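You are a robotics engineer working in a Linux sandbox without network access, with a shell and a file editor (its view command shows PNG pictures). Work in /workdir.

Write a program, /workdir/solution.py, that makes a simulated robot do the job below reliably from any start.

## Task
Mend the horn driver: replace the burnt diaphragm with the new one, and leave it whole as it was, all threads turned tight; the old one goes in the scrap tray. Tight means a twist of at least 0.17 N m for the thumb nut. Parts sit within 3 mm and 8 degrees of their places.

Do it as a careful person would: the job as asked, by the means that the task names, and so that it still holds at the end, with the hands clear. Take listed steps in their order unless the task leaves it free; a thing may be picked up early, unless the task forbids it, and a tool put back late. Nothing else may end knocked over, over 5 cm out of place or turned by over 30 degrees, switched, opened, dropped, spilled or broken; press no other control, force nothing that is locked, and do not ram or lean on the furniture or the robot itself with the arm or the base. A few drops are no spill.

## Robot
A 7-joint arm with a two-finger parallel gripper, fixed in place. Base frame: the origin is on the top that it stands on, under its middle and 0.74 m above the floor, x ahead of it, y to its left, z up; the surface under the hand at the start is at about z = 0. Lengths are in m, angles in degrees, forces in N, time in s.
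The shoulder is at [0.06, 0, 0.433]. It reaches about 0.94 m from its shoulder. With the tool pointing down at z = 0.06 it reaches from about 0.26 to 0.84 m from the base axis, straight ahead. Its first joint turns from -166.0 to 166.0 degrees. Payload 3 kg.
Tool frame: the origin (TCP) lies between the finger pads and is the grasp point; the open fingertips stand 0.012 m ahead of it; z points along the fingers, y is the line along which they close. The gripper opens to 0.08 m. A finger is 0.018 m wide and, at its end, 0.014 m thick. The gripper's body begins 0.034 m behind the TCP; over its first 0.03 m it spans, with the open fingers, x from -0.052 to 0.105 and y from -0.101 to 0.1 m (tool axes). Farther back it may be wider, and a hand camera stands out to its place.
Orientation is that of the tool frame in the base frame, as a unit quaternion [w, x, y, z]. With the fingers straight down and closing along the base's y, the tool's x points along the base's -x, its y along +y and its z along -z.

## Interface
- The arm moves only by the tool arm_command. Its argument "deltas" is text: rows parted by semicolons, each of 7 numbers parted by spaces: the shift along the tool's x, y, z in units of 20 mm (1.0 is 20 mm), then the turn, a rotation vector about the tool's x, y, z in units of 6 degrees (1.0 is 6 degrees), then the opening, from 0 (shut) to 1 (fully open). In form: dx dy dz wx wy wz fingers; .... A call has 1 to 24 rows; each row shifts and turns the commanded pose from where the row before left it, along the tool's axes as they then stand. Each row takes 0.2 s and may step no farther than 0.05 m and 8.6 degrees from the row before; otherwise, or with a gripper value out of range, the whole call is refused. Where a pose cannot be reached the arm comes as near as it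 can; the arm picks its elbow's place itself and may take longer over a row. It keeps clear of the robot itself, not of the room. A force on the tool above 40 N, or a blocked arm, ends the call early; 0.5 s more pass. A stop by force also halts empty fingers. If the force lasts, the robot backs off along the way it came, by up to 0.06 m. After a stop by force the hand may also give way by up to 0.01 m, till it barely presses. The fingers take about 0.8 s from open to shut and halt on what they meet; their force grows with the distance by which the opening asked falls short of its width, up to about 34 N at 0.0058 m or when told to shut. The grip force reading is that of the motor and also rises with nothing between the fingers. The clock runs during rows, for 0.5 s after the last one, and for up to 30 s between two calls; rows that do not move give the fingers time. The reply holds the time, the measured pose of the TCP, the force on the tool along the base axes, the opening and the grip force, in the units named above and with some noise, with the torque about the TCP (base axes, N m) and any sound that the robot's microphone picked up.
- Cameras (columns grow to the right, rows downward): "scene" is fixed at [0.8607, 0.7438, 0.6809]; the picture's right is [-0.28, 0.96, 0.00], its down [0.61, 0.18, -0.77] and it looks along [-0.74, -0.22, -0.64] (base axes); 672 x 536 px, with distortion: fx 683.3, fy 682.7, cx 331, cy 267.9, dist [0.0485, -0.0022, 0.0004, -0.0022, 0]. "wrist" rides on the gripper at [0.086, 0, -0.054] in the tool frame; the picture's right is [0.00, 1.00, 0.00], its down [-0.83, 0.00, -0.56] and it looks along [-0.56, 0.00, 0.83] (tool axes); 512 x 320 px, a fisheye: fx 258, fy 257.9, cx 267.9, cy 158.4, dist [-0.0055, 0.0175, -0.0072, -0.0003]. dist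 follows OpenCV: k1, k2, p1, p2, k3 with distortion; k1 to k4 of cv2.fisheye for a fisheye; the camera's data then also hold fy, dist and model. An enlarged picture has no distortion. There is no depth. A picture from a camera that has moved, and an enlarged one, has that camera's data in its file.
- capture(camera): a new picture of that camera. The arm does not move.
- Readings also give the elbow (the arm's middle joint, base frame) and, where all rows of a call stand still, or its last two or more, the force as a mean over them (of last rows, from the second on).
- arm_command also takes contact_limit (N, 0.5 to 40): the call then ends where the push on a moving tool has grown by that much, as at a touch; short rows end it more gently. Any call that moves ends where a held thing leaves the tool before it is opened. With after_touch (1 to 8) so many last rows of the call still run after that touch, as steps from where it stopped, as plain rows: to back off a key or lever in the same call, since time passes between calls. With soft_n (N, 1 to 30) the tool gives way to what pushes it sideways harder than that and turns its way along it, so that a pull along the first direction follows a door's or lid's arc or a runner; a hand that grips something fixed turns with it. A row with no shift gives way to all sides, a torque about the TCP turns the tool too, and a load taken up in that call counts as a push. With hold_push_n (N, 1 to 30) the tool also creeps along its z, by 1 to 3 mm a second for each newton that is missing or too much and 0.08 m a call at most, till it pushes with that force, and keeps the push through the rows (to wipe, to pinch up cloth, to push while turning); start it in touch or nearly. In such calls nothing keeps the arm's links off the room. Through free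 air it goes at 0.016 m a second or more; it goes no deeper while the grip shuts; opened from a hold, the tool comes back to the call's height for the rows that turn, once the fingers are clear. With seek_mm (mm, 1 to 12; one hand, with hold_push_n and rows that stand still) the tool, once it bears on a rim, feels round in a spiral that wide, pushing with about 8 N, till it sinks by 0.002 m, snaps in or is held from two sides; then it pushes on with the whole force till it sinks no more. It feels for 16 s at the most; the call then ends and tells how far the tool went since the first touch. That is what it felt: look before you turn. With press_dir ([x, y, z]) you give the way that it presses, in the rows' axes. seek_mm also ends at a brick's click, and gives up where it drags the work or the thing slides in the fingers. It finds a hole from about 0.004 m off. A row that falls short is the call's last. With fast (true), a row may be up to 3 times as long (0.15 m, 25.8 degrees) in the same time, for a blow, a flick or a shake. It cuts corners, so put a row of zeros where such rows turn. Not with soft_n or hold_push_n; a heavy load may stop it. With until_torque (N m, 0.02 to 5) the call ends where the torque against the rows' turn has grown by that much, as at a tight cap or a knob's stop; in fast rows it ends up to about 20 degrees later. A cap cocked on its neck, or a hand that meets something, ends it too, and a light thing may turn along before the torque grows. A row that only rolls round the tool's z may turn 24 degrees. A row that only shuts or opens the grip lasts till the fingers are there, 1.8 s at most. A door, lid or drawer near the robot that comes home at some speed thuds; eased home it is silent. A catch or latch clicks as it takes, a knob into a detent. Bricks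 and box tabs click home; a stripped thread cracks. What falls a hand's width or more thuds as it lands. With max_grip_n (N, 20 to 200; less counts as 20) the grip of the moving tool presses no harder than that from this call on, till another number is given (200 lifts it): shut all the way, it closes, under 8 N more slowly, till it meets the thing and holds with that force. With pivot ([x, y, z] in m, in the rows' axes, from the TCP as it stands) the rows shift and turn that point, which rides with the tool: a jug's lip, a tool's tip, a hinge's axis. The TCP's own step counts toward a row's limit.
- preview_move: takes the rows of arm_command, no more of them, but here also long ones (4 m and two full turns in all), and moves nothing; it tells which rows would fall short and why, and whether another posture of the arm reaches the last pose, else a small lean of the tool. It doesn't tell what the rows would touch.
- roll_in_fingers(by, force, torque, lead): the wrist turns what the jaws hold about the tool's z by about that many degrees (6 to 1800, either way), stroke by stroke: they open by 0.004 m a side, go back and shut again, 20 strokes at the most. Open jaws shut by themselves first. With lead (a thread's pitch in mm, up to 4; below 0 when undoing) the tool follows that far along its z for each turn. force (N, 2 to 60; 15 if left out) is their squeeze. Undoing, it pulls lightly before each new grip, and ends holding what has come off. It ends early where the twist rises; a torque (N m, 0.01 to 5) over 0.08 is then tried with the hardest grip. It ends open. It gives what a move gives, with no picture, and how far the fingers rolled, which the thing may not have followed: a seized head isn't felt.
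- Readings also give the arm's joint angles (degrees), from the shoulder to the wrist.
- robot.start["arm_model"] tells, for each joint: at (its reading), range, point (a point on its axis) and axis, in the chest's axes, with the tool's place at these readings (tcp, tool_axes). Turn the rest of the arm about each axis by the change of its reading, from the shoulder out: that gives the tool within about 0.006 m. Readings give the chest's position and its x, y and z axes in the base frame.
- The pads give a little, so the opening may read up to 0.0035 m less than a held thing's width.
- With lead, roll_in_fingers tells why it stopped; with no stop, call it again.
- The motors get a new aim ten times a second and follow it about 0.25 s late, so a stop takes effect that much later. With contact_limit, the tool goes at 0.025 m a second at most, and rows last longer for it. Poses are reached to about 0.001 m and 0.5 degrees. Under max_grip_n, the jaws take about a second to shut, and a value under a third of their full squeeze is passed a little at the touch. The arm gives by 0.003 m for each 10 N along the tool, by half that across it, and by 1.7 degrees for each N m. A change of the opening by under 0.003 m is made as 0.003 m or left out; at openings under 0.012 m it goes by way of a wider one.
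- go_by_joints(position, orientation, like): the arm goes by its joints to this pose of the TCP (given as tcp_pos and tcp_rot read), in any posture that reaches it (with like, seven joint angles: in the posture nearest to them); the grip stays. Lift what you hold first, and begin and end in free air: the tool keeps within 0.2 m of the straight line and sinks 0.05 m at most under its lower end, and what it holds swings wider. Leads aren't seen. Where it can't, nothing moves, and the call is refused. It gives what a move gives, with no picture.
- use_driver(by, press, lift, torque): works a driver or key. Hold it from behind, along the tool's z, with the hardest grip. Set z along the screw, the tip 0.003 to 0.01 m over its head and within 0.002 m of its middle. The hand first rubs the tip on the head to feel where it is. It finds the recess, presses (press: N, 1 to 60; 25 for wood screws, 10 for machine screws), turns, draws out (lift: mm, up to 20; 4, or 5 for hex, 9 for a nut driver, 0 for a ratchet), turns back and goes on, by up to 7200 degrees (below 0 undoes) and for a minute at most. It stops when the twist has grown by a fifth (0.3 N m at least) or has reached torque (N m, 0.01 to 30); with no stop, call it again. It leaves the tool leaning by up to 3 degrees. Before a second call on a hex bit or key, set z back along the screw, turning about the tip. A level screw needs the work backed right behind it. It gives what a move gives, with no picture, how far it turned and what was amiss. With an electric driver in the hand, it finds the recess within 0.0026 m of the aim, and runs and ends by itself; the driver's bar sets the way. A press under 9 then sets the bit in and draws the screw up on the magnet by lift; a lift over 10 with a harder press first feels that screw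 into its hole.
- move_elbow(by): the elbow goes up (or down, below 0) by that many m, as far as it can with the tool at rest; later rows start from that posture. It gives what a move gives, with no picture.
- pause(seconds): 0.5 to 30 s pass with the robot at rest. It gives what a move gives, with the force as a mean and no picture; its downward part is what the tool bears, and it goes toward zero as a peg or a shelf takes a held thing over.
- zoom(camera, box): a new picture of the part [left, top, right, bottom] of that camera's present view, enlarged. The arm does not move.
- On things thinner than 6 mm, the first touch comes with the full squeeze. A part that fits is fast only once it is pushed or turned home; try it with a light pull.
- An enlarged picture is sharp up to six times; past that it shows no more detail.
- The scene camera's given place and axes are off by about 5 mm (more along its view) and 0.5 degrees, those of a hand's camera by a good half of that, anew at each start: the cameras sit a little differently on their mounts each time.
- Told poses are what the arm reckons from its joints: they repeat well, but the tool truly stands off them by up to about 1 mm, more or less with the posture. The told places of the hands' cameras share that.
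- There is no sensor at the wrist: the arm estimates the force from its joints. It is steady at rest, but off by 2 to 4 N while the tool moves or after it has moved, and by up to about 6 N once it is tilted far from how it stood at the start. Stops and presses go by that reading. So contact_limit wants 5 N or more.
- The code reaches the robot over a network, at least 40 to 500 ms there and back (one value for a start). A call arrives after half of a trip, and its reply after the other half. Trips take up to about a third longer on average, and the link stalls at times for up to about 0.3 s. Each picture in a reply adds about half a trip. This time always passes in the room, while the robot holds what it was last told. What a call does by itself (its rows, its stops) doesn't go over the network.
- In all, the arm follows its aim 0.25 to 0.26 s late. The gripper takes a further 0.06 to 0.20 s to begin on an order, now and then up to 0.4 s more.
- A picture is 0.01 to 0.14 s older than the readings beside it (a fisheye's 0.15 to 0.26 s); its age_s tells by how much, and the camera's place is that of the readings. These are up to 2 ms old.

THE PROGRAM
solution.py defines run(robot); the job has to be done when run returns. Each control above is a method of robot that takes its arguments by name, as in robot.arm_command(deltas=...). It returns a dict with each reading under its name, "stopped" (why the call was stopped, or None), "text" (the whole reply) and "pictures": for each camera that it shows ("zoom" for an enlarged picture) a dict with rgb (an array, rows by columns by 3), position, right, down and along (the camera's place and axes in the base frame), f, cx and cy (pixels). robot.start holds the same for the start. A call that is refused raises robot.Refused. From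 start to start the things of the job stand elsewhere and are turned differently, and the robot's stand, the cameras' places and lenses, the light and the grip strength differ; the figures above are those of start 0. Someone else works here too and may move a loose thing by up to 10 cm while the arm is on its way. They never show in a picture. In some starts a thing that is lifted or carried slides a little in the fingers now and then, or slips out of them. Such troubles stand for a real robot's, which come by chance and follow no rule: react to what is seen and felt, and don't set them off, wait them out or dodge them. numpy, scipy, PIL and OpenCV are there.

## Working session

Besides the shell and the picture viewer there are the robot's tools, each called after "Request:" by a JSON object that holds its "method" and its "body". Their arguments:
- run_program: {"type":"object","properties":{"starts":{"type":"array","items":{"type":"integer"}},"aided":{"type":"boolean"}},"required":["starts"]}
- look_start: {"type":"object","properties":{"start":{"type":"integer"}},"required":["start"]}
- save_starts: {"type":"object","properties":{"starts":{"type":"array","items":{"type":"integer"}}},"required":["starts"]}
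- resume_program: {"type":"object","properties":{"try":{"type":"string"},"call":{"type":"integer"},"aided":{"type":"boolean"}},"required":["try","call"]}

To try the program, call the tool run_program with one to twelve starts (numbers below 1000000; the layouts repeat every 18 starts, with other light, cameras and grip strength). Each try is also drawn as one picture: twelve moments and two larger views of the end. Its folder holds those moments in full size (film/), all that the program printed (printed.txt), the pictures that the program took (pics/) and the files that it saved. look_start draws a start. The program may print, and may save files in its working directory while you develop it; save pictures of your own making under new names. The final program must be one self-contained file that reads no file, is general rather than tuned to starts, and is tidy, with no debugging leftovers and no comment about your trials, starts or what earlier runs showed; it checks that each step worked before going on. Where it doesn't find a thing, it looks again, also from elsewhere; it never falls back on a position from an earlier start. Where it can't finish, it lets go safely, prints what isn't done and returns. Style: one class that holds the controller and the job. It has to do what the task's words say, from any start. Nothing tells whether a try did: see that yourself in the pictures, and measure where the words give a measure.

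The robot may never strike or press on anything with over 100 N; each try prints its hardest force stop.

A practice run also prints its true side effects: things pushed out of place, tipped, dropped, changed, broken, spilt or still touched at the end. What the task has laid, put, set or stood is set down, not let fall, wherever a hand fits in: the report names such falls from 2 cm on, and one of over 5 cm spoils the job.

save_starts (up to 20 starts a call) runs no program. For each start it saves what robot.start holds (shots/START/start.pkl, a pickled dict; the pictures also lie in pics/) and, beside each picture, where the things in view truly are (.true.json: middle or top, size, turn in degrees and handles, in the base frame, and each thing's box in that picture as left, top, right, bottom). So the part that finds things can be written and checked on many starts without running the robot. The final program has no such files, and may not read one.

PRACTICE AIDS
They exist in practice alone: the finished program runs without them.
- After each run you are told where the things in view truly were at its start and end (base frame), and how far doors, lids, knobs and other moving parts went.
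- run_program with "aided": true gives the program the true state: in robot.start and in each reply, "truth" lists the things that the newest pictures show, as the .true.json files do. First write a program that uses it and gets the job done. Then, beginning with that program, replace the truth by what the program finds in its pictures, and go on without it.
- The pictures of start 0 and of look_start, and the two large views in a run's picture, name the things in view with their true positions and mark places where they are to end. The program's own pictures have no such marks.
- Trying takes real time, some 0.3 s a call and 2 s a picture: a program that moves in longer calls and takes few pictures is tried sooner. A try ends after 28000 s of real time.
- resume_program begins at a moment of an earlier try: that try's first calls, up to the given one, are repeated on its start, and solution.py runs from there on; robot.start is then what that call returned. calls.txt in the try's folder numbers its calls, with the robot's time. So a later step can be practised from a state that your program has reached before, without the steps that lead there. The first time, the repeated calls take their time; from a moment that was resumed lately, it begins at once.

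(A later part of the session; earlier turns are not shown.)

Request:
{"method": "run_program", "body": {"starts": [1021,1022,1023,1025,1026,1028,1029,1030,1032,1033,1035,1036], "aided": true}}

```text
start 1021: the program ran to its end; ended at 695 s after 390 calls; force stops 0; side effects: none; picture: runs/067_start1021/film.png
truly, at the start (base frame, m): new diaphragm middle [0.825, 0.157, 0.011], turned 131.0 degrees; driver cover middle [0.65, 0.169, 0.063], turned 180.0 degrees; thumb nut middle [0.65, 0.124, 0.073], turned 180.0 degrees; thumb nut middle [0.69, 0.193, 0.073], turned 180.0 degrees; thumb nut middle [0.61, 0.193, 0.073], turned 180.0 degrees; scrap top [0.35, 0.15, 0.004], turned 176.0 degrees; driver leaflet middle [0.582, -0.105, 0.133], turned 172.0 degrees
truly, at the end (base frame, m): new diaphragm middle [0.649, 0.17, 0.056], turned -179.0 degrees; driver cover middle [0.517, 0.398, 0.011], turned -179.0 degrees; thumb nut middle [0.494, 0.202, 0.016], turned 54.0 degrees; thumb nut middle [0.534, 0.281, 0.016], turned 24.0 degrees; thumb nut middle [0.633, 0.329, 0.016], turned -11.0 degrees; burnt diaphragm middle [0.351, 0.151, 0.011], turned -153.0 degrees; scrap top [0.35, 0.15, 0.004], turned 176.0 degrees; driver magnet middle [0.649, 0.17, 0.033], turned -179.0 degrees; cork rest middle [0.787, 0.1, 0.009], turned 178.0 degrees; driver leaflet middle [0.582, -0.105, 0.133], turned 172.0 degrees; scrap tray middle [0.35, 0.15, 0.014], turned 176.0 degrees
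[215 434s] --- begin
[298 564s] --- overturned
[390 694s] --- fitted [([0.649, 0.17, 0.056], 0)]

start 1022: the program ran to its end; ended at 948 s after 452 calls; force stops 0; side effects: none; picture: runs/067_start1022/film.png
truly, at the start (base frame, m): new diaphragm middle [0.609, 0.414, 0.007], turned 26.0 degrees; driver cover middle [0.481, 0.438, 0.063], turned -135.0 degrees; thumb nut middle [0.513, 0.406, 0.073], turned -135.0 degrees; thumb nut middle [0.493, 0.483, 0.073], turned -135.0 degrees; thumb nut middle [0.436, 0.427, 0.073], turned -135.0 degrees; scrap top [0.283, 0.212, 0.004], turned -139.0 degrees
truly, at the end (base frame, m): new diaphragm middle [0.48, 0.438, 0.056], turned -137.0 degrees; driver cover middle [0.202, 0.457, 0.011], turned -138.0 degrees; thumb nut middle [0.32, 0.428, 0.016], turned 99.0 degrees; thumb nut middle [0.314, 0.527, 0.016], turned 56.0 degrees; thumb nut middle [0.381, 0.565, 0.016], turned 34.0 degrees; driver magnet middle [0.48, 0.438, 0.033], turned -135.0 degrees; cork rest middle [0.636, 0.608, 0.009], turned -127.0 degrees; driver leaflet middle [0.716, 0.237, 0.133], turned -131.0 degrees; scrap tray middle [0.283, 0.212, 0.014], turned -139.0 degrees
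Setback: the first nut slipped out of the fingers.
[239 554s] --- begin
Setback: the new diaphragm is no longer where it was.
[352 768s] --- overturned
[452 947s] --- fitted [([0.48, 0.438, 0.056], 0)]

start 1023: the program ran to its end; ended at 743 s after 399 calls; force stops 0; side effects: none; picture: runs/067_start1023/film.png
truly, at the start (base frame, m): new diaphragm middle [0.603, 0.432, 0.007], turned -149.0 degrees; driver cover middle [0.623, 0.297, 0.063], turned -135.0 degrees; thumb nut middle [0.655, 0.265, 0.073], turned -135.0 degrees; thumb nut middle [0.634, 0.342, 0.073], turned -135.0 degrees; thumb nut middle [0.578, 0.285, 0.073], turned -135.0 degrees; scrap top [0.424, 0.071, 0.004], turned -139.0 degrees; driver magnet middle [0.622, 0.297, 0.033], turned -135.0 degrees
truly, at the end (base frame, m): new diaphragm middle [0.622, 0.297, 0.056], turned -135.0 degrees; driver cover middle [0.42, 0.491, 0.011], turned -136.0 degrees; thumb nut middle [0.493, 0.203, 0.016], turned 52.0 degrees; thumb nut middle [0.463, 0.286, 0.016], turned 81.0 degrees; thumb nut middle [0.468, 0.379, 0.016], turned 71.0 degrees; burnt diaphragm middle [0.425, 0.071, 0.011], turned -109.0 degrees; scrap top [0.424, 0.071, 0.004], turned -139.0 degrees; driver magnet middle [0.622, 0.297, 0.033], turned -135.0 degrees; driver leaflet middle [0.737, 0.08, 0.133], turned -123.0 degrees; cork rest middle [0.778, 0.467, 0.009], turned -127.0 degrees; scrap tray middle [0.424, 0.071, 0.014], turned -139.0 degrees
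[207 443s] --- begin
[304 598s] --- overturned
[399 743s] --- fitted [([0.622, 0.297, 0.056], 0)]

start 1025: the program ran to its end; ended at 776 s after 412 calls; force stops 0; side effects: none; picture: runs/067_start1025/film.png
truly, at the start (base frame, m): new diaphragm middle [0.668, -0.19, 0.007], turned -52.0 degrees; driver cover middle [0.438, -0.128, 0.063], turned 135.0 degrees; thumb nut middle [0.406, -0.16, 0.073], turned 135.0 degrees; thumb nut middle [0.483, -0.139, 0.073], turned 135.0 degrees; thumb nut middle [0.427, -0.083, 0.073], turned 135.0 degrees; scrap top [0.212, 0.071, 0.004], turned 131.0 degrees
truly, at the end (base frame, m): new diaphragm middle [0.438, -0.128, 0.056], turned 136.0 degrees; driver cover middle [0.675, 0.02, 0.011], turned 132.0 degrees; thumb nut middle [0.522, 0.044, 0.016], turned -25.0 degrees; thumb nut middle [0.547, -0.246, 0.016], turned -26.0 degrees; thumb nut middle [0.561, -0.024, 0.016], turned -6.0 degrees; burnt diaphragm middle [0.209, 0.073, 0.011], turned 177.0 degrees; scrap top [0.212, 0.071, 0.004], turned 131.0 degrees; driver magnet middle [0.438, -0.128, 0.033], turned 136.0 degrees; cork rest middle [0.616, -0.145, 0.009], turned 141.0 degrees; driver leaflet middle [0.274, -0.346, 0.133], turned 118.0 degrees; scrap tray middle [0.212, 0.071, 0.014], turned 131.0 degrees
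[220 468s] --- begin
[308 619s] --- overturned
[412 775s] --- fitted [([0.438, -0.128, 0.056], 0)]

start 1026: the program ran to its end; ended at 849 s after 431 calls; force stops 0; side effects: none; picture: runs/067_start1026/film.png
truly, at the start (base frame, m): new diaphragm middle [0.026, 0.519, 0.017], turned -152.0 degrees; driver cover middle [0.155, 0.552, 0.063], turned 45.0 degrees; thumb nut middle [0.123, 0.584, 0.073], turned 45.0 degrees; thumb nut middle [0.144, 0.507, 0.073], turned 45.0 degrees; thumb nut middle [0.2, 0.563, 0.073], turned 45.0 degrees; scrap top [0.354, 0.778, 0.004], turned 41.0 degrees; cork rest middle [0.032, 0.47, 0.009], turned 44.0 degrees; driver leaflet middle [0.013, 0.764, 0.133], turned 50.0 degrees; driver magnet middle [0.156, 0.552, 0.033], turned 45.0 degrees
truly, at the end (base frame, m): new diaphragm middle [0.155, 0.551, 0.056], turned -136.0 degrees; driver cover middle [0.421, 0.552, 0.011], turned 47.0 degrees; thumb nut middle [0.302, 0.617, 0.016], turned -111.0 degrees; thumb nut middle [0.263, 0.432, 0.016], turned -168.0 degrees; thumb nut middle [0.31, 0.507, 0.016], turned -138.0 degrees; burnt diaphragm middle [0.341, 0.776, 0.011], turned -51.0 degrees; scrap top [0.35, 0.778, 0.004], turned 41.0 degrees; driver magnet middle [0.155, 0.551, 0.033], turned 45.0 degrees; cork rest middle [0.032, 0.47, 0.009], turned 43.0 degrees; driver leaflet middle [0.013, 0.764, 0.133], turned 50.0 degrees; scrap tray middle [0.35, 0.778, 0.014], turned 41.0 degrees
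[219 483s] --- begin
Setback: it found no way there; nothing moved.
[319 672s] --- overturned
[431 848s] --- fitted [([0.155, 0.551, 0.056], 0)]

start 1028: the program ran to its end; ended at 957 s after 491 calls; force stops 0; side effects: none; picture: runs/067_start1028/film.png
truly, at the start (base frame, m): new diaphragm middle [0.044, -0.591, 0.007], turned 165.0 degrees; driver cover middle [0.17, -0.5, 0.063], turned 90.0 degrees; thumb nut middle [0.124, -0.5, 0.073], turned 90.0 degrees; thumb nut middle [0.193, -0.54, 0.073], turned 90.0 degrees; thumb nut middle [0.193, -0.46, 0.073], turned 90.0 degrees; scrap top [0.15, -0.2, 0.004], turned 86.0 degrees; driver magnet middle [0.17, -0.5, 0.033], turned 90.0 degrees; scrap tray middle [0.15, -0.2, 0.014], turned 86.0 degrees
truly, at the end (base frame, m): new diaphragm middle [0.169, -0.499, 0.056], turned -90.0 degrees; driver cover middle [0.373, -0.329, 0.011], turned 93.0 degrees; thumb nut middle [0.26, -0.632, 0.016], turned -69.0 degrees; thumb nut middle [0.328, -0.522, 0.016], turned -118.0 degrees; thumb nut middle [0.316, -0.435, 0.016], turned -81.0 degrees; burnt diaphragm middle [0.158, -0.197, 0.011], turned 64.0 degrees; scrap top [0.15, -0.2, 0.004], turned 86.0 degrees; driver magnet middle [0.17, -0.5, 0.033], turned 90.0 degrees; cork rest middle [0.18, -0.73, 0.009], turned 98.0 degrees; driver leaflet middle [-0.161, -0.474, 0.133], turned 90.0 degrees; scrap tray middle [0.15, -0.2, 0.014], turned 86.0 degrees
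[218 487s] --- begin
Setback: the arm was stopped on its way: out of reach, approached as far as the arm can.
Setback: the arm was stopped on its way: out of reach, approached as far as the arm can.
Setback: the arm was stopped on its way: out of reach, approached as far as the arm can.
[379 777s] --- overturned
[491 956s] --- fitted [([0.169, -0.499, 0.056], 0)]

start 1029: the program ran to its end; ended at 508 s after 286 calls; force stops 0; side effects: none; picture: runs/067_start1029/film.png
truly, at the start (base frame, m): new diaphragm middle [0.067, -0.777, 0.011], turned 39.0 degrees; driver cover middle [0.12, -0.5, 0.063], turned 90.0 degrees; thumb nut middle [0.074, -0.5, 0.073], turned 90.0 degrees; thumb nut middle [0.143, -0.54, 0.073], turned 90.0 degrees; thumb nut middle [0.143, -0.46, 0.073], turned 90.0 degrees; scrap top [0.1, -0.2, 0.004], turned 86.0 degrees; driver leaflet middle [-0.176, -0.483, 0.133], turned 97.0 degrees; driver magnet middle [0.12, -0.5, 0.033], turned 90.0 degrees
truly, at the end (base frame, m): new diaphragm middle [0.067, -0.777, 0.011], turned 39.0 degrees; driver cover middle [0.355, -0.505, 0.011], turned 95.0 degrees; thumb nut middle [0.17, -0.653, 0.016], turned -64.0 degrees; thumb nut middle [0.255, -0.584, 0.016], turned -52.0 degrees; thumb nut middle [0.256, -0.415, 0.016], turned -75.0 degrees; burnt diaphragm middle [0.095, -0.216, 0.011], turned -178.0 degrees; scrap top [0.1, -0.2, 0.004], turned 86.0 degrees; scrap tray middle [0.1, -0.2, 0.014], turned 86.0 degrees; driver magnet middle [0.12, -0.499, 0.033], turned 91.0 degrees; driver leaflet middle [-0.176, -0.483, 0.133], turned 97.0 degrees
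approached as far as the arm can.
Setback: the arm was stopped on its way: out of reach, approached as far as the arm can.
Setback: the arm was stopped on its way: out of reach, approached as far as the arm can.
Setback: the arm was stopped on its way: out of reach, approached as far as the arm can.
Setback: the arm was stopped on its way: out of reach, approached as far as the arm can.
Setback: the arm was stopped on its way: out of reach, approached as far as the arm can.
Traceback (most recent call last):
  File "solution.py", line 1633, in attempt
    try: return super().attempt
Traceback (most recent call last):
  File "solution.py", line 1648, in run
    job.attempt(job.scrap_burnt)

start 1030: the program ran to its end; ended at 758 s after 425 calls; force stops 0; side effects: none; picture: runs/067_start1030/film.png
truly, at the start (base frame, m): new diaphragm middle [0.321, -0.637, 0.007], turned -81.0 degrees; driver cover middle [0.22, -0.4, 0.063], turned 90.0 degrees; thumb nut middle [0.174, -0.4, 0.073], turned 90.0 degrees; thumb nut middle [0.243, -0.44, 0.073], turned 90.0 degrees; thumb nut middle [0.243, -0.36, 0.073], turned 90.0 degrees; scrap top [0.2, -0.1, 0.004], turned 86.0 degrees; driver magnet middle [0.22, -0.4, 0.033], turned 90.0 degrees; cork rest middle [0.286, -0.562, 0.009], turned 72.0 degrees; driver leaflet middle [-0.088, -0.45, 0.133], turned 95.0 degrees; scrap tray middle [0.2, -0.1, 0.014], turned 86.0 degrees
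truly, at the end (base frame, m): new diaphragm middle [0.22, -0.4, 0.056], turned 91.0 degrees; driver cover middle [0.457, -0.252, 0.011], turned 88.0 degrees; thumb nut middle [0.366, -0.335, 0.016], turned -84.0 degrees; thumb nut middle [0.44, -0.4, 0.016], turned -71.0 degrees; thumb nut middle [0.374, -0.444, 0.016], turned -50.0 degrees; burnt diaphragm middle [0.206, -0.096, 0.011], turned -105.0 degrees; scrap top [0.204, -0.095, 0.004], turned 86.0 degrees; driver magnet middle [0.22, -0.4, 0.033], turned 90.0 degrees; cork rest middle [0.286, -0.562, 0.009], turned 72.0 degrees; driver leaflet middle [-0.088, -0.45, 0.133], turned 95.0 degrees; scrap tray middle [0.204, -0.095, 0.014], turned 86.0 degrees
[214 451s] --- begin
[309 595s] --- overturned
[425 757s] --- fitted [([0.22, -0.4, 0.056], 0)]

start 1032: the program ran to its end; ended at 731 s after 411 calls; force stops 0; side effects: none; picture: runs/067_start1032/film.png
truly, at the start (base frame, m): new diaphragm middle [0.794, 0.262, 0.007], turned -69.0 degrees; driver cover middle [0.65, 0.169, 0.063], turned 180.0 degrees; thumb nut middle [0.65, 0.124, 0.073], turned 180.0 degrees; thumb nut middle [0.69, 0.193, 0.073], turned 180.0 degrees; thumb nut middle [0.61, 0.193, 0.073], turned 180.0 degrees; scrap top [0.35, 0.15, 0.004], turned 176.0 degrees; driver leaflet middle [0.699, -0.074, 0.133], turned 172.0 degrees; scrap tray middle [0.35, 0.15, 0.014], turned 176.0 degrees; driver magnet middle [0.65, 0.17, 0.033], turned 180.0 degrees
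truly, at the end (base frame, m): new diaphragm middle [0.651, 0.17, 0.056], turned -179.0 degrees; driver cover middle [0.518, 0.398, 0.011], turned -179.0 degrees; thumb nut middle [0.636, 0.331, 0.016], turned -13.0 degrees; thumb nut middle [0.456, 0.273, 0.016], turned 31.0 degrees; thumb nut middle [0.536, 0.281, 0.016], turned 24.0 degrees; burnt diaphragm middle [0.35, 0.146, 0.011], turned -153.0 degrees; scrap top [0.35, 0.15, 0.004], turned 176.0 degrees; driver magnet middle [0.65, 0.17, 0.033], turned -180.0 degrees; driver leaflet middle [0.699, -0.074, 0.133], turned 172.0 degrees; cork rest middle [0.877, 0.27, 0.009], turned -141.0 degrees; scrap tray middle [0.35, 0.15, 0.014], turned 176.0 degrees
[215 434s] --- begin
[307 578s] --- overturned
[411 730s] --- fitted [([0.651, 0.17, 0.056], 0)]

start 1033: the program ran to its end; ended at 834 s after 421 calls; force stops 0; side effects: none; picture: runs/067_start1033/film.png
truly, at the start (base frame, m): new diaphragm middle [0.24, 0.752, 0.007], turned -69.0 degrees; driver cover middle [0.281, 0.5, 0.063], turned -90.0 degrees; thumb nut middle [0.326, 0.5, 0.073], turned -90.0 degrees; thumb nut middle [0.257, 0.54, 0.073], turned -90.0 degrees; thumb nut middle [0.257, 0.46, 0.073], turned -90.0 degrees; scrap top [0.3, 0.2, 0.004], turned -94.0 degrees
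truly, at the end (base frame, m): new diaphragm middle [0.279, 0.501, 0.056], turned -90.0 degrees; driver cover middle [0.006, 0.442, 0.011], turned -93.0 degrees; thumb nut middle [0.065, 0.546, 0.016], turned 118.0 degrees; thumb nut middle [0.139, 0.575, 0.016], turned 81.0 degrees; thumb nut middle [0.12, 0.49, 0.016], turned 118.0 degrees; burnt diaphragm middle [0.297, 0.2, 0.011], turned -120.0 degrees; scrap top [0.3, 0.2, 0.004], turned -94.0 degrees; driver magnet middle [0.28, 0.5, 0.033], turned -90.0 degrees; cork rest middle [0.208, 0.669, 0.009], turned -49.0 degrees; driver leaflet middle [0.555, 0.511, 0.133], turned -106.0 degrees; scrap tray middle [0.3, 0.2, 0.014], turned -94.0 degrees
[227 509s] --- begin
[324 673s] --- overturned
[421 833s] --- fitted [([0.279, 0.501, 0.056], 0)]

start 1035: the program ran to its end; ended at 846 s after 491 calls; force stops 0; side effects: none; picture: runs/067_start1035/film.png
truly, at the start (base frame, m): new diaphragm middle [0.396, 0.216, 0.013], turned -78.0 degrees; driver cover middle [0.509, 0.269, 0.063], turned 45.0 degrees; thumb nut middle [0.477, 0.301, 0.073], turned 45.0 degrees; thumb nut middle [0.497, 0.224, 0.073], turned 45.0 degrees; thumb nut middle [0.554, 0.28, 0.073], turned 45.0 degrees; scrap top [0.707, 0.495, 0.004], turned 41.0 degrees; driver magnet middle [0.509, 0.269, 0.033], turned 45.0 degrees; cork rest middle [0.328, 0.201, 0.009], turned 51.0 degrees; driver leaflet middle [0.294, 0.481, 0.133], turned 41.0 degrees; scrap tray middle [0.707, 0.495, 0.014], turned 41.0 degrees
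truly, at the end (base frame, m): new diaphragm middle [0.509, 0.269, 0.056], turned -135.0 degrees; driver cover middle [0.557, -0.007, 0.011], turned 29.0 degrees; thumb nut middle [0.598, 0.136, 0.016], turned -139.0 degrees; thumb nut middle [0.663, 0.225, 0.016], turned -110.0 degrees; thumb nut middle [0.514, 0.108, 0.016], turned -163.0 degrees; burnt diaphragm middle [0.703, 0.489, 0.011], turned 33.0 degrees; scrap top [0.707, 0.492, 0.004], turned 41.0 degrees; driver magnet middle [0.509, 0.269, 0.033], turned 45.0 degrees; cork rest middle [0.328, 0.201, 0.009], turned 51.0 degrees; driver leaflet middle [0.294, 0.481, 0.133], turned 41.0 degrees; scrap tray middle [0.707, 0.492, 0.014], turned 41.0 degrees
[216 431s] --- begin
[391 701s] --- overturned
[491 846s] --- fitted [([0.509, 0.269, 0.056], 0)]

start 1036: the program ran to its end; ended at 723 s after 403 calls; force stops 0; side effects: none; picture: runs/067_start1036/film.png
truly, at the start (base frame, m): new diaphragm middle [0.789, 0.062, 0.013], turned 176.0 degrees; driver cover middle [0.55, 0.12, 0.063], turned 180.0 degrees; thumb nut middle [0.55, 0.074, 0.073], turned -180.0 degrees; thumb nut middle [0.59, 0.143, 0.073], turned -180.0 degrees; thumb nut middle [0.51, 0.143, 0.073], turned -180.0 degrees; scrap top [0.25, 0.1, 0.004], turned 176.0 degrees
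truly, at the end (base frame, m): new diaphragm middle [0.55, 0.12, 0.056], turned -180.0 degrees; driver cover middle [0.489, 0.362, 0.011], turned -174.0 degrees; thumb nut middle [0.578, 0.277, 0.016], turned -20.0 degrees; thumb nut middle [0.452, 0.247, 0.016], turned 18.0 degrees; thumb nut middle [0.658, 0.239, 0.016], turned 24.0 degrees; burnt diaphragm middle [0.245, 0.097, 0.011], turned 141.0 degrees; scrap top [0.25, 0.1, 0.004], turned 176.0 degrees; driver magnet middle [0.55, 0.12, 0.033], turned -180.0 degrees; cork rest middle [0.745, 0.023, 0.009], turned -157.0 degrees; driver leaflet middle [0.434, -0.143, 0.133], turned -170.0 degrees; scrap tray middle [0.25, 0.1, 0.014], turned 176.0 degrees
[210 435s] --- begin
[302 578s] --- overturned
[403 722s] --- fitted [([0.55, 0.12, 0.056], 0)]
```

```bash
cd /workdir; for s in 1029 1028; do echo "=== $s"; sed -n '/--- begin/,$p' runs/067_start$s/log.txt | grep -v "^\s*File\|^\s*\^" | cut -c1-190 | head -42; done; tail -22 runs/067_start1029/joints.txt | cut -c1-200
```

```text
=== 1029
=== 1028
[218 487s] --- begin
[218 487s] == step righten
   elbow [-50.8, 50.6, -40.2, 111.5, 53.2, 38.8, 11.7] -> [-73.3, 41.0, -17.1, 114.4, 24.4, 28.1, 28.6] None
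   ! 225 move_elbow row 1
[226 500s] loose new diaphragm [  44.2 -591.     8.8] yaw -15.5 tilt 0.2 sup 0.99 true [  44. -591.    7.] yaw 165.0 tilt 0
[227 500s] tabs True LIE
[228 500s] grasp new diaphragm [  44.7 -593.1   20.8] turn-az 16 lean [43.4 11.1] gap 11.8
   ! 230 arm_command row 16 (row 16: the arm is stretched; short by 0.01 m and 0.0 degrees)
Setback: the arm was stopped on its way: out of reach, approached as far as the arm can.
   ! 232 arm_command row 1 (row 1: the arm is stretched; short by 0.007 m and 0.0 degrees)
[239 523s] loose new diaphragm [  44.  -591.2    8.8] yaw -15.5 tilt 0.3 sup 0.98 true [  44. -591.    7.] yaw 165.0 tilt 0
[240 523s] tabs True LIE
[241 523s] grasp new diaphragm [  44.5 -593.2   20.8] turn-az 16 lean [43.5 11. ] gap 11.6
   ! 243 arm_command row 23 (row 23: the arm is stretched; short by 0.01 m and 0.0 degrees)
Setback: the arm was stopped on its way: out of reach, approached as far as the arm can.
   ! 245 arm_command row 1 (row 1: the arm is stretched; short by 0.007 m and 0.0 degrees)
[252 549s] loose new diaphragm [  44.1 -591.1    8.6] yaw -15.5 tilt 0.3 sup 0.98 true [  44. -591.    7.] yaw 165.0 tilt 0
[253 549s] tabs True LIE
[254 549s] grasp new diaphragm [  44.5 -593.2   20.6] turn-az 16 lean [43.6 11. ] gap 11.4
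   ! 256 arm_command row 23 (row 23: the arm is stretched; short by 0.01 m and 0.0 degrees)
Setback: the arm was stopped on its way: out of reach, approached as far as the arm can.
   ! 258 arm_command row 1 (row 1: the arm is stretched; short by 0.007 m and 0.0 degrees)
[265 575s] loose new diaphragm [  44.2 -591.1    8.5] yaw -15.5 tilt 0.3 sup 0.98 true [  44. -591.    7.] yaw 165.0 tilt 0
[266 575s] tabs True LIE
[267 575s] grasp new diaphragm [  44.6 -593.1   20.6] turn-az 16 lean [43.3 11. ] gap 11.6
[278 601s] take new diaphragm precheck 0.82 open 0.0508 grip 36.6 F [-1.7, -0.1, 2.2]
[281 605s] held new diaphragm [-5.9  0.2 10. ] lean [ -0.7 135.1] yaw 86.8 sup 0.95 open 0.0508
Setback: askew.
[286 619s] lower new diaphragm [ 464.7 -489.4   31.2] turn-az -41 lean [-35.    0.4] above -0.2 miss [ 0.2 -0.6  0.1]
[289 623s] shows new diaphragm [ 464.6 -497.3    8.5] yaw -13.5 tilt 0.0 sup 0.31 true [ 462. -537.    7.] yaw 139.0 tilt 0
[298 634s] loose new diaphragm [ 462.2 -537.2    8.9] yaw -41.1 tilt 0.3 sup 0.98 true [ 462. -537.    7.] yaw 139.0 tilt 0
[299 634s] tabs True LIE
[300 634s] grasp new diaphragm [ 465.1 -535.9   20.7] turn-az 77 lean [-20.4  45.5] gap 6.0
[308 655s] take new diaphragm precheck 0.97 open 0.0505 grip 37.2 F [-2.7, -1.4, 3.5]
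[311 659s] held new diaphragm [-6.3  0.4 10.7] lean [ -0.1 128.6] yaw -53.5 sup 0.94 open 0.0505
Setback: askew.
[317 672s] lower new diaphragm [ 455.1 -505.7   31.3] turn-az 81 lean [ 17.  -30.6] above -0.8 miss [-0.4  0.3  0. ]
[320 676s] shows new diaphragm [ 458.2 -501.1    8.5] yaw -47.7 tilt 0.0 sup 0.27 true [ 466. -503.   26.] yaw 119.0 tilt 90
[327 685s] loose new diaphragm [ 464.5 -503.4   26.5] yaw -60.7 tilt 90.0 sup 0.90 true [ 466. -503.   26.] yaw 119.0 tilt 90
[329 685s] grasp new diaphragm [ 469.7 -500.2   31.7] turn-az 79 lean [-26.2  42.6] gap 16.1
[337 708s] take new diaphragm precheck 0.80 open 0.0505 grip 37.4 F [-1.5, -0.8, 2.6]
[340 712s] held new diaphragm [ 1.4 -0.1  8.4] lean [ 0.1 39.8] yaw -122.7 sup 0.98 open 0.0505
261 arm_command [-112.9, 1.8, 17.5, 173.8, -46.7, -2.5, -129.9] [0.1058, -0.2918, 0.1734] [0.0481, -0.091, 0.746] [1.1, -0.7, -2.4]
262 arm_command [-112.9, 1.8, 17.5, 173.8, -46.7, -2.5, -129.9] [0.1058, -0.2918, 0.1734] [0.0481, -0.091, 0.746] [1.0, -1.0, -2.6]
263 arm_command [-112.9, 1.8, 17.5, 173.8, -46.7, -2.5, -129.9] [0.1058, -0.2918, 0.1734] [0.0481, -0.091, 0.746] [1.2, -0.9, -2.4]
264 arm_command [-112.9, 1.8, 17.5, 173.8, -46.7, -2.5, -129.9] [0.1058, -0.2918, 0.1734] [0.0481, -0.091, 0.746] [1.5, -1.2, -2.5]
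266 arm_command [-112.9, 1.8, 17.5, 173.8, -46.7, -2.5, -129.9] [0.1058, -0.2918, 0.1734] [0.0481, -0.091, 0.746] [1.3, -1.1, -2.5]
267 arm_command [-112.9, 1.8, 17.5, 173.8, -46.7, -2.5, -129.9] [0.1058, -0.2918, 0.1734] [0.0481, -0.091, 0.746] [1.3, -0.8, -2.4]
268 arm_command [-112.9, 1.8, 17.5, 173.8, -46.7, -2.5, -129.9] [0.1058, -0.2918, 0.1734] [0.0481, -0.091, 0.746] [1.3, -1.2, -2.4]
269 arm_command [-112.9, 1.8, 17.5, 173.8, -46.7, -2.5, -129.9] [0.1058, -0.2918, 0.1734] [0.0481, -0.091, 0.746] [1.2, -0.8, -2.6]
270 arm_command [-112.9, 1.8, 17.5, 173.8, -46.7, -2.5, -129.9] [0.1058, -0.2918, 0.1734] [0.0481, -0.091, 0.746] [1.4, -1.1, -2.4]
272 arm_command [-112.9, 1.8, 17.5, 173.8, -46.7, -2.5, -129.9] [0.1058, -0.2918, 0.1734] [0.0481, -0.091, 0.746] [1.1, -1.0, -2.4]
273 arm_command [-112.9, 1.8, 17.5, 173.8, -46.7, -2.5, -129.9] [0.1058, -0.2918, 0.1734] [0.0481, -0.091, 0.746] [1.4, -0.8, -2.6]
274 arm_command [-112.9, 1.8, 17.5, 173.8, -46.7, -2.5, -129.9] [0.1058, -0.2918, 0.1734] [0.0481, -0.091, 0.746] [1.5, -1.1, -2.5]
275 arm_command [-112.9, 1.8, 17.5, 173.8, -46.7, -2.5, -129.9] [0.1058, -0.2918, 0.1734] [0.0481, -0.091, 0.746] [1.3, -1.1, -2.5]
276 arm_command [-112.9, 1.8, 17.5, 173.8, -46.7, -2.5, -129.9] [0.1058, -0.2918, 0.1734] [0.0481, -0.091, 0.746] [1.5, -1.1, -2.5]
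278 arm_command [-112.9, 1.8, 17.5, 173.8, -46.7, -2.5, -129.9] [0.1058, -0.2918, 0.1734] [0.0481, -0.091, 0.746] [1.1, -1.0, -2.4]
279 arm_command [-112.9, 1.8, 17.5, 173.8, -46.7, -2.5, -129.9] [0.1058, -0.2918, 0.1734] [0.0481, -0.091, 0.746] [1.5, -1.0, -2.5]
280 arm_command [-112.9, 1.8, 17.5, 173.8, -46.7, -2.5, -129.9] [0.1058, -0.2918, 0.1734] [0.0481, -0.091, 0.746] [1.3, -0.9, -2.5]
281 arm_command [-112.9, 1.8, 17.5, 173.8, -46.7, -2.5, -129.9] [0.1058, -0.2918, 0.1734] [0.0481, -0.091, 0.746] [1.3, -1.0, -2.5]
282 arm_command [-112.9, 1.8, 17.5, 173.8, -46.7, -2.5, -129.9] [0.1058, -0.2918, 0.1734] [0.0481, -0.091, 0.746] [1.1, -1.0, -2.6]
284 arm_command [-112.9, 1.8, 17.5, 173.8, -46.7, -2.5, -129.9] [0.1058, -0.2918, 0.1734] [0.0481, -0.091, 0.746] [1.2, -1.0, -2.7]
285 arm_command [-112.9, 1.8, 17.5, 173.8, -46.7, -2.5, -129.9] [0.1058, -0.2918, 0.1734] [0.0481, -0.091, 0.746] [1.2, -1.0, -2.5]
286 arm_command [-112.9, 1.8, 17.5, 173.8, -46.7, -2.5, -129.9] [0.1058, -0.2918, 0.1734] [0.0481, -0.091, 0.746] [1.2, -1.0, -2.5]
```

```bash
cd /workdir && for s in 1026 1035; do echo "=== $s"; sed -n '/--- begin/,$p' runs/067_start$s/log.txt | grep -v "tabs\|shows\|take \|elbow" | cut -c1-170 | head -48; done; grep -h "sound" runs/067_*/log.txt | cut -c1-120 | head
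```

```text
=== 1026
[219 483s] --- begin
[219 483s] == step righten
[226 494s] loose new diaphragm [ 25.8 519.4  18.1] yaw 28.1 tilt 30.7 sup 0.99 true [ 26. 519.  17.] yaw -152.0 tilt 31
[228 494s] grasp new diaphragm [ 23.1 521.3  29.9] turn-az 173 lean [ 25.9 -16.2] gap 13.1
[238 520s] held new diaphragm [-6.   0.6  9.9] lean [ -0.6 126. ] yaw 141.9 sup 0.97 open 0.0503
Setback: askew.
[242 535s] UNWIND 90.0 [93.8, 36.5, -1.7, 124.4, -112.7, 17.1, -63.8] -> [83.4, -0.8, 4.8, 128.4, -153.0, -8.9, -23.4] [ 22.3 521.  380.8] turn-az 172 lean [44.6  3.1]
Setback: it found no way there; nothing moved.
[248 546s] UNWIND 90.0 [71.6, -3.0, 18.4, 125.4, -163.3, -12.9, -11.0] -> [77.9, -8.0, 2.1, 136.0, 0.2, 52.1, -0.3] [143.3 471.9 379.5] turn-az 0 lean [-0.  -0.2]
[255 562s] lower new diaphragm [390.3 366.9  31.4] turn-az 160 lean [-16.   27.7] above -0.5 miss [-0.1  0.4  0.1]
[265 574s] loose new diaphragm [383.8 359.9  26.8] yaw -61.0 tilt 90.0 sup 0.90 true [382. 359.  26.] yaw 119.0 tilt 90
[267 574s] grasp new diaphragm [380.3 359.3  34. ] turn-az -17 lean [  4.4 -26.3] gap 20.8
[277 597s] held new diaphragm [ 0.3 -0.4  8.3] lean [  1.6 -66.2] yaw -120.2 sup 0.96 open 0.051
Setback: askew.
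   ! 280 arm_command row 8 (row 8: joint 1 at its end (1 is at the shoulder); short by 0.009 m and 1.0 degrees)
[284 618s] UNWIND 90.0 [93.2, 47.7, -28.0, 120.8, 136.5, -5.4, -92.7] -> [47.2, -8.0, 1.2, 136.0, -0.1, 52.0, 0.2] [378.5 357.7 379. ] turn-az -0 lean [-0.2 -0.2]
[292 633s] lower new diaphragm [386.4 364.6  21.3] turn-az -20 lean [-21.1  36.9] above -1.2 miss [ 0.3 -0.1 -0.1]
[299 640s] grasp new diaphragm [381.8 360.4  16.5] turn-az -16 lean [ 0. -0.] gap 33.0
[308 656s] held new diaphragm [-1.5 -0.1 10.2] lean [-0.2  0.1] yaw -149.6 sup 0.94 open 0.0508
[316 669s] lower new diaphragm [353.6 425.6  18.7] turn-az -20 lean [0.2 0. ] above -2.4 miss [-0.4  0.2  0.2]
[319 672s] --- overturned
[319 672s] == step put_on new diaphragm
[327 681s] loose new diaphragm [354.4 426.8   5.6] yaw -114.3 tilt 0.4 sup 0.99 true [354. 427.   7.] yaw 66.0 tilt 180
[329 681s] grasp new diaphragm [357.2 428.3  17.3] turn-az -24 lean [-25.3  43.1] gap 2.5
[340 707s] held new diaphragm [-5.8 -0.3 10.4] lean [ -0.1 130.1] yaw -110.2 sup 0.97 open 0.0508
Setback: the new diaphragm sits askew in the fingers.
[346 721s] lower new diaphragm [371.1 363.8  31.5] turn-az -61 lean [ -7.1 -34.3] above -0.6 miss [0.1 0.2 0.1]
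[357 735s] loose new diaphragm [378.6 353.6  26.5] yaw -102.7 tilt 90.0 sup 0.83 true [377. 354.  26.] yaw 78.0 tilt 90
[359 735s] grasp new diaphragm [384.6 352.2  31.6] turn-az -60 lean [11.4 48.7] gap 16.6
[373 764s] held new diaphragm [ 0.5 -0.3  7.3] lean [-0.7 38.1] yaw -118.4 sup 0.89 open 0.051
Setback: the new diaphragm sits askew in the fingers.
[381 779s] lower new diaphragm [379.  361.6  18.5] turn-az -50 lean [ -0. -24.] above 1.6 miss [-0.1 -0.3  0. ]
[391 791s] loose new diaphragm [382.7 362.1   8.7] yaw 160.5 tilt 0.6 sup 0.98 true [383. 362.   7.] yaw 161.0 tilt 0
[393 791s] grasp new diaphragm [382.7 362.   16.7] turn-az 82 lean [ 0.5 -0.3] gap 33.7
[404 812s] held new diaphragm [-0.3 -0.4  6.8] lean [0.3 0.4] yaw 30.0 sup 0.99 open 0.0508
[408 818s] driver [155.4 550.8   0. ] yaw 44.3 tilt 0.0 sup 0.81 pins 0 true [155. 551.  33.] yaw 45.0 tilt 0
[411 821s] held new diaphragm [-0.3 -0.2  6.7] lean [0.3 0.2] yaw 30.0 sup 0.96 open 0.0508
[415 828s] lower new diaphragm [155.7 550.8  64.4] turn-az 114 lean [0. 0.] above 3.3 miss [0.9 0.1 0. ]
[419 832s] driver [155.4 550.9   0. ] yaw 44.3 tilt 0.0 sup 0.79 pins 0 true [155. 551.  33.] yaw 45.0 tilt 0
[422 834s] held new diaphragm [-0.2 -0.1  7. ] lean [0.5 0.5] yaw 29.9 sup 0.97 open 0.0508
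[426 843s] lower new diaphragm [155.5 550.9  64.7] turn-az 114 lean [0. 0.] above 0.2 miss [-0.2  0.4 -0.1]
[431 848s] driver [155.4 550.9   0. ] yaw 44.3 tilt 0.0 sup 0.88 pins 0 true [155. 551.  33.] yaw 45.0 tilt 0
[431 848s] --- fitted [([0.155, 0.551, 0.056], 0)]
=== 1035
[216 431s] --- begin
[216 431s] == step righten
[223 440s] loose new diaphragm [396.1 217.1  14.3] yaw -78.1 tilt 21.5 sup 0.94 true [396. 216.  13.] yaw -78.0 tilt 22
[225 440s] grasp new diaphragm [398.8 219.6  26. ] turn-az 152 lean [-10.2 -22.4] gap 20.8
[236 464s] held new diaphragm [-6.1  0.   9.6] lean [  0.9 139. ] yaw 117.7 sup 0.98 open 0.0508
Setback: askew.
[243 484s] UNWIND 90.0 [56.6, 31.5, -23.5, 140.7, -101.0, 9.9, -47.1] -> [34.4, -8.0, -1.3, 136.0, -0.4, 51.9, 0.3] [461.9 261.3 378.6] turn-az 0 lean [-0.1 -0.1]
[252 500s] lower new diaphragm [729.8  81.1  30.8] turn-az 121 lean [27.8 21.2] above 0.2 miss [-0.2 -0.2 -0.2]
[264 512s] loose new diaphragm [704.3 124.2   8.9] yaw -122.4 tilt 0.2 sup 0.96 true [705. 124.   7.] yaw -122.0 tilt 0
[266 512s] grasp new diaphragm [705.8 121.4  20.7] turn-az -73 lean [44.1 23.1] gap 6.1
[279 537s] held new diaphragm [-6.7  0.   9.7] lean [ -0.4 129.2] yaw -47.7 sup 0.95 open 0.0508
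Setback: askew.
[288 554s] lower new diaphragm [715.2  96.7  30.3] turn-az -51 lean [-23.5 -26. ] above -0.8 miss [ 0.2 -0.3  0.2]
[300 566s] loose new diaphragm [755.2  52.1   8.7] yaw -115.4 tilt 0.4 sup 0.98 true [756.  52.   7.] yaw -116.0 tilt 0
[302 566s] grasp new diaphragm [755.2  55.2  20.5] turn-az 85 lean [-49.9   0.1] gap 5.8
[315 590s] held new diaphragm [-6.2  0.3 10.3] lean [ -0. 131.] yaw 179.8 sup 0.94 open 0.05
Setback: askew.
[322 603s] lower new diaphragm [723.2  78.4  31.3] turn-az 81 lean [35.  -1.4] above -1.0 miss [ 0.1  0.  -0. ]
[334 615s] loose new diaphragm [737.1  87.5  26.4] yaw -3.4 tilt 90.1 sup 0.91 true [737.  89.  26.] yaw 177.0 tilt 90
[336 615s] grasp new diaphragm [737.4  93.6  31.6] turn-az 79 lean [-50.   3.] gap 16.7
[350 641s] held new diaphragm [1.1 0.2 7.8] lean [-0.2 39.5] yaw -143.4 sup 0.91 open 0.0508
Setback: askew.
[358 655s] lower new diaphragm [723.6  87.2  19.8] turn-az 80 lean [24.  0.] above -1.7 miss [ 0.6 -0.8  0.2]
[368 665s] loose new diaphragm [724.   88.7   5. ] yaw -37.8 tilt 0.8 sup 0.99 true [724.  90.  12.] yaw 143.0 tilt 168
[370 665s] grasp new diaphragm [723.8  88.6  15. ] turn-az -15 lean [ 0.5 -0.7] gap 19.7
[380 685s] held new diaphragm [0.  0.3 8.8] lean [-0.8  0.7] yaw -30.2 sup 0.91 open 0.0508
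[388 698s] lower new diaphragm [654.9 334.   17.3] turn-az -50 lean [ 0.6 -0.9] above -2.6 miss [ 0.5  0.2 -0.4]
[391 701s] --- overturned
[391 701s] == step put_on new diaphragm
[399 708s] loose new diaphragm [655.9 334.6   5.6] yaw -51.1 tilt 0.1 sup 0.98 true [656. 334.   7.] yaw 129.0 tilt 180
[401 708s] grasp new diaphragm [657.7 331.9  17.4] turn-az -85 lean [41.5 28. ] gap 2.5
[412 735s] held new diaphragm [-5.5  0.2 10. ] lean [  0.5 129.7] yaw 42.0 sup 0.95 open 0.0504
Setback: the new diaphragm sits askew in the fingers.
[419 749s] lower new diaphragm [715.7  96.1  31.4] turn-az -51 lean [-23.7 -25.8] above -0.9 miss [-0.1  0.3 -0.1]
[429 759s] loose new diaphragm [726.   95.5  26.5] yaw 49.3 tilt 89.9 sup 0.85 true [725.  96.  26.] yaw -131.0 tilt 90
[431 759s] grasp new diaphragm [728.9  90.9  32.4] turn-az -43 lean [35.9 22.3] gap 16.0
[444 785s] held new diaphragm [0.8 0.4 8.2] lean [-0.  50.7] yaw 57.9 sup 0.84 open 0.0508
Setback: the new diaphragm sits askew in the fingers.
[449 795s] lower new diaphragm [721.   90.9  24. ] turn-az -50 lean [-16.8 -18.5] above -0.7 miss [ 0.5 -0.2 -0. ]
[459 806s] loose new diaphragm [718.4  91.7   8.5] yaw -74.0 tilt 0.5 sup 0.98 true [719.  92.   7.] yaw -74.0 tilt 0
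[461 806s] grasp new diaphragm [718.3  91.7  16.5] turn-az 68 lean [ 0.2 -0.4] gap 19.8
[474 826s] held new diaphragm [-0.5  0.1  7.4] lean [ 0.3 -0. ] yaw -150.1 sup 0.97 open 0.0508
[478 831s] driver [508.5 269.2   0. ] yaw 44.8 tilt 0.0 sup 0.77 pins 0 true [509. 269.  33.] yaw 45.0 tilt 0
[481 833s] held new diaphragm [-0.7  0.3  7.6] lean [ 0.4 -0. ] yaw -150.0 sup 0.98 open 0.0508
[486 841s] lower new diaphragm [507.9 268.7  65.3] turn-az -16 lean [0. 0.] above 0.2 miss [0.4 0.1 0.1]
[491 846s] driver [508.5 269.    0. ] yaw 44.8 tilt 0.0 sup 0.94 pins 0 true [509. 269.  33.] yaw 45.0 tilt 0
[491 846s] --- fitted [([0.509, 0.269, 0.056], 0)]
```

```bash
cd /workdir && sed -n '/scrap_burnt/,$p' runs/067_start1029/log.txt | grep -v "^\s*File\|^\s*\^" | cut -c1-200 | head -32; awk '$1>=190 && $1<=224' runs/067_start1029/joints.txt | cut -c1-160; grep -c "" runs/067_start1029/calls.txt; ls runs/067_start1029/*.pkl
```

```text
[186 391s] == step scrap_burnt
[189 395s] tray True (array([  98., -196.,    4.]), 83)
[192 399s] driver [ 119.6 -498.6    0. ] yaw -29.2 tilt 0.0 sup 0.93 pins 0.0 true [ 120. -499.   33.] yaw 91.0 tilt 0
[193 399s] grasp burnt diaphragm [ 119.6 -498.6   65.7] turn-az 74 lean [ 0. -0.] gap 1.4
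[200 409s] take burnt diaphragm precheck 0.99 open 0.0509 grip 41.0 F [1.3, -1.8, -1.8]
[203 412s] held burnt diaphragm [-0.6 -0.1  7.4] lean [0.1 0.2] yaw 3.8 sup 0.90 open 0.0509
[211 451s] lower burnt diaphragm [  95.5 -217.4   20.2] turn-az 162 lean [8. 0.] above 1.9 miss [-0.1 -0.6  0.3]
[214 454s] shows burnt diaphragm [  95.1 -215.    12.5] yaw 85.3 tilt 0.0 sup 0.91 true [  95. -216.   11.] yaw -178.0 tilt 0
   ! 216 arm_command row 4 (row 4: the arm would meet the robot's body; short by 0.015 m and 2.0 degrees)
[216 459s] UNWIND 90.0 [-98.3, 30.7, -2.8, 157.3, -102.7, 0.1, -79.5] -> [-112.6, 2.1, 16.8, 173.7, -47.6, -2.5, -129.3] [ 105.4 -291.2  172.6] turn-az 162 lean [-6.2 -1.9]
   ! 218 arm_command row 1 (row 1: the arm would meet the robot's body; short by 0.023 m and 3.0 degrees)
   ! 219 arm_command row 1 (row 1: joint 4 at its end (1 is at the shoulder); short by 0.03 m and 0.0 degrees)
   ! 220 arm_command row 1 (row 1: the arm would meet the robot's body; short by 0.027 m and 4.0 degrees)
[220 462s] UNWIND 30.0 [-112.5, 2.1, 16.8, 173.7, -47.7, -2.5, -129.3] -> [-112.9, 1.8, 17.5, 173.9, -46.8, -2.5, -129.9] [ 105.7 -291.3  173.6] turn-az 162 lean [-6.3 -1.8]
Setback: the arm was stopped on its way: out of reach, approached as far as the arm can.
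   ! 224 arm_command row 1 (row 1: the arm would meet the robot's body; short by 0.023 m and 3.0 degrees)
   ! 225 arm_command row 1 (row 1: joint 4 at its end (1 is at the shoulder); short by 0.03 m and 0.0 degrees)
   ! 226 arm_command row 1 (row 1: the arm would meet the robot's body; short by 0.028 m and 4.0 degrees)
Setback: the arm was stopped on its way: out of reach, approached as far as the arm can.
   ! 230 arm_command row 1 (row 1: the arm would meet the robot's body; short by 0.045 m and 6.0 degrees)
   ! 231 arm_command row 1 (row 1: joint 4 at its end (1 is at the shoulder); short by 0.03 m and 0.0 degrees)
   ! 232 arm_command row 1 (row 1: the arm would meet the robot's body; short by 0.028 m and 4.0 degrees)
Setback: the arm was stopped on its way: out of reach, approached as far as the arm can.
   ! 236 arm_command row 1 (row 1: the arm would meet the robot's body; short by 0.045 m and 6.0 degrees)
   ! 237 arm_command row 1 (row 1: joint 4 at its end (1 is at the shoulder); short by 0.03 m and 0.0 degrees)
   ! 238 arm_command row 1 (row 1: the arm would meet the robot's body; short by 0.028 m and 4.0 degrees)
Setback: the arm was stopped on its way: out of reach, approached as far as the arm can.
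   ! 242 arm_command row 1 (row 1: the arm would meet the robot's body; short by 0.045 m and 6.0 degrees)
   ! 243 arm_command row 1 (row 1: joint 4 at its end (1 is at the shoulder); short by 0.03 m and 0.0 degrees)
   ! 244 arm_command row 1 (row 1: the arm would meet the robot's body; short by 0.028 m and 4.0 degrees)
Setback: the arm was stopped on its way: out of reach, approached as far as the arm can.
   ! 248 arm_command row 1 (row 1: the arm would meet the robot's body; short by 0.045 m and 6.0 degrees)
191 arm_command [-102.5, 26.7, 16.4, 134.8, -22.0, 20.9, -58.5] [0.1204, -0.4975, 0.1409] [0.037, -0.213, 0.6801] [1.9, -0.1, -1.1]
194 arm_command [-102.5, 26.7, 16.5, 134.8, -22.0, 20.9, -58.5] [0.1203, -0.4974, 0.1409] [0.037, -0.213, 0.6801] [1.9, -0.1, -1.1]
195 arm_command [-99.9, 31.1, 13.2, 133.4, -24.1, 17.7, -55.9] [0.1196, -0.4971, 0.1116] [0.0391, -0.232, 0.662] [2.5, -1.5, -2.0]
197 arm_command [-97.9, 34.7, 10.9, 131.9, -25.5, 15.4, -54.7] [0.1197, -0.497, 0.0889] [0.0421, -0.246, 0.6471] [2.2, -1.7, -0.9]
198 arm_command [-98.5, 35.0, 11.3, 131.7, -25.2, 15.2, -55.3] [0.1198, -0.4983, 0.0877] [0.04, -0.247, 0.6449] [1.5, -0.7, -1.9]
199 arm_command [-96.7, 38.5, 9.3, 130.1, -26.2, 13.0, -54.3] [0.1193, -0.4983, 0.0653] [0.043, -0.26, 0.6292] [1.1, -1.9, -1.2]
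200 arm_command [-96.7, 38.6, 9.3, 130.0, -26.2, 13.0, -54.4] [0.1193, -0.4986, 0.0653] [0.043, -0.26, 0.6292] [1.3, -1.8, -1.8]
201 arm_command [-98.1, 35.3, 11.0, 131.6, -25.1, 14.9, -55.3] [0.1195, -0.4982, 0.0856] [0.04, -0.2479, 0.6441] [0.7, 0.3, -2.0]
202 arm_command [-100.1, 34.3, 12.8, 132.0, -26.7, 16.0, -54.2] [0.1197, -0.4978, 0.0933] [0.035, -0.2439, 0.649] [-0.8, -0.7, -2.9]
205 arm_command [-105.0, 33.7, 3.4, 155.6, -110.9, 3.7, -71.2] [0.097, -0.2161, 0.0553] [0.0018, -0.2371, 0.6499] [1.3, -1.5, -1.3]
206 arm_command [-109.5, 41.1, 7.5, 150.8, -118.9, 7.8, -64.7] [0.0969, -0.2155, 0.0247] [-0.0199, -0.257, 0.618] [1.3, -2.0, 0.2]
207 arm_command [-109.3, 41.1, 7.3, 150.6, -118.6, 7.5, -65.1] [0.0962, -0.2174, 0.0244] [-0.0191, -0.258, 0.617] [-0.1, -0.9, -0.5]
208 arm_command [-109.2, 41.0, 7.0, 150.6, -118.8, 7.5, -65.5] [0.0947, -0.2171, 0.0244] [-0.0191, -0.2581, 0.6179] [0.1, -0.5, -0.5]
209 arm_command [-109.3, 41.1, 7.2, 150.6, -118.6, 7.6, -65.0] [0.0962, -0.2174, 0.0243] [-0.019, -0.258, 0.6171] [0.8, -1.3, -1.7]
210 arm_command [-109.0, 41.1, 7.0, 150.5, -118.6, 7.4, -65.6] [0.0955, -0.2177, 0.0242] [-0.0182, -0.258, 0.6169] [1.1, -1.7, -3.1]
211 arm_command [-109.2, 41.5, 7.1, 150.2, -118.9, 7.6, -65.3] [0.0954, -0.218, 0.0221] [-0.019, -0.2592, 0.6149] [1.4, -1.0, -2.6]
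212 arm_command [-109.2, 41.6, 7.1, 150.2, -118.9, 7.6, -65.3] [0.0955, -0.218, 0.022] [-0.019, -0.2592, 0.6149] [1.5, -0.9, -2.8]
213 arm_command [-98.3, 30.7, -2.8, 157.3, -102.7, 0.1, -79.5] [0.0953, -0.2237, 0.0666] [0.0219, -0.2288, 0.6631] [2.7, -0.5, -2.8]
215 arm_command [-100.6, 21.1, -0.8, 166.5, -77.4, 1.4, -105.3] [0.096, -0.2237, 0.0966] [0.0241, -0.1869, 0.6978] [0.7, -1.0, -2.8]
216 arm_command [-112.6, 2.1, 16.8, 173.7, -47.6, -2.5, -129.3] [0.1054, -0.2912, 0.1726] [0.0471, -0.093, 0.7461] [0.3, -0.9, -2.3]
218 arm_command [-112.5, 2.1, 16.8, 173.7, -47.7, -2.5, -129.3] [0.1055, -0.2913, 0.1727] [0.0471, -0.093, 0.7461] [0.5, -0.7, -2.5]
219 arm_command [-112.5, 2.1, 16.8, 173.7, -47.7, -2.5, -129.3] [0.1055, -0.2913, 0.1726] [0.0471, -0.093, 0.7461] [0.4, -0.8, -2.2]
220 arm_command [-112.9, 1.8, 17.5, 173.9, -46.8, -2.5, -129.9] [0.1057, -0.2913, 0.1736] [0.0481, -0.091, 0.746] [0.9, -0.2, -2.8]
221 arm_command [-112.9, 1.8, 17.5, 173.8, -46.7, -2.5, -129.9] [0.1057, -0.2918, 0.1734] [0.0481, -0.091, 0.746] [1.3, -1.0, -2.6]
222 arm_command [-112.9, 1.8, 17.5, 173.8, -46.7, -2.5, -129.9] [0.1058, -0.2918, 0.1734] [0.0481, -0.091, 0.746] [1.3, -1.2, -2.7]
224 arm_command [-112.9, 1.8, 17.5, 173.8, -46.7, -2.5, -129.9] [0.1057, -0.2918, 0.1734] [0.0481, -0.091, 0.746] [1.2, -0.8, -2.4]
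286
runs/067_start1029/fits.pkl
runs/067_start1029/state_0.pkl
runs/067_start1029/state_116.pkl
runs/067_start1029/state_159.pkl
runs/067_start1029/state_186.pkl
runs/067_start1029/state_32.pkl
runs/067_start1029/state_76.pkl
```

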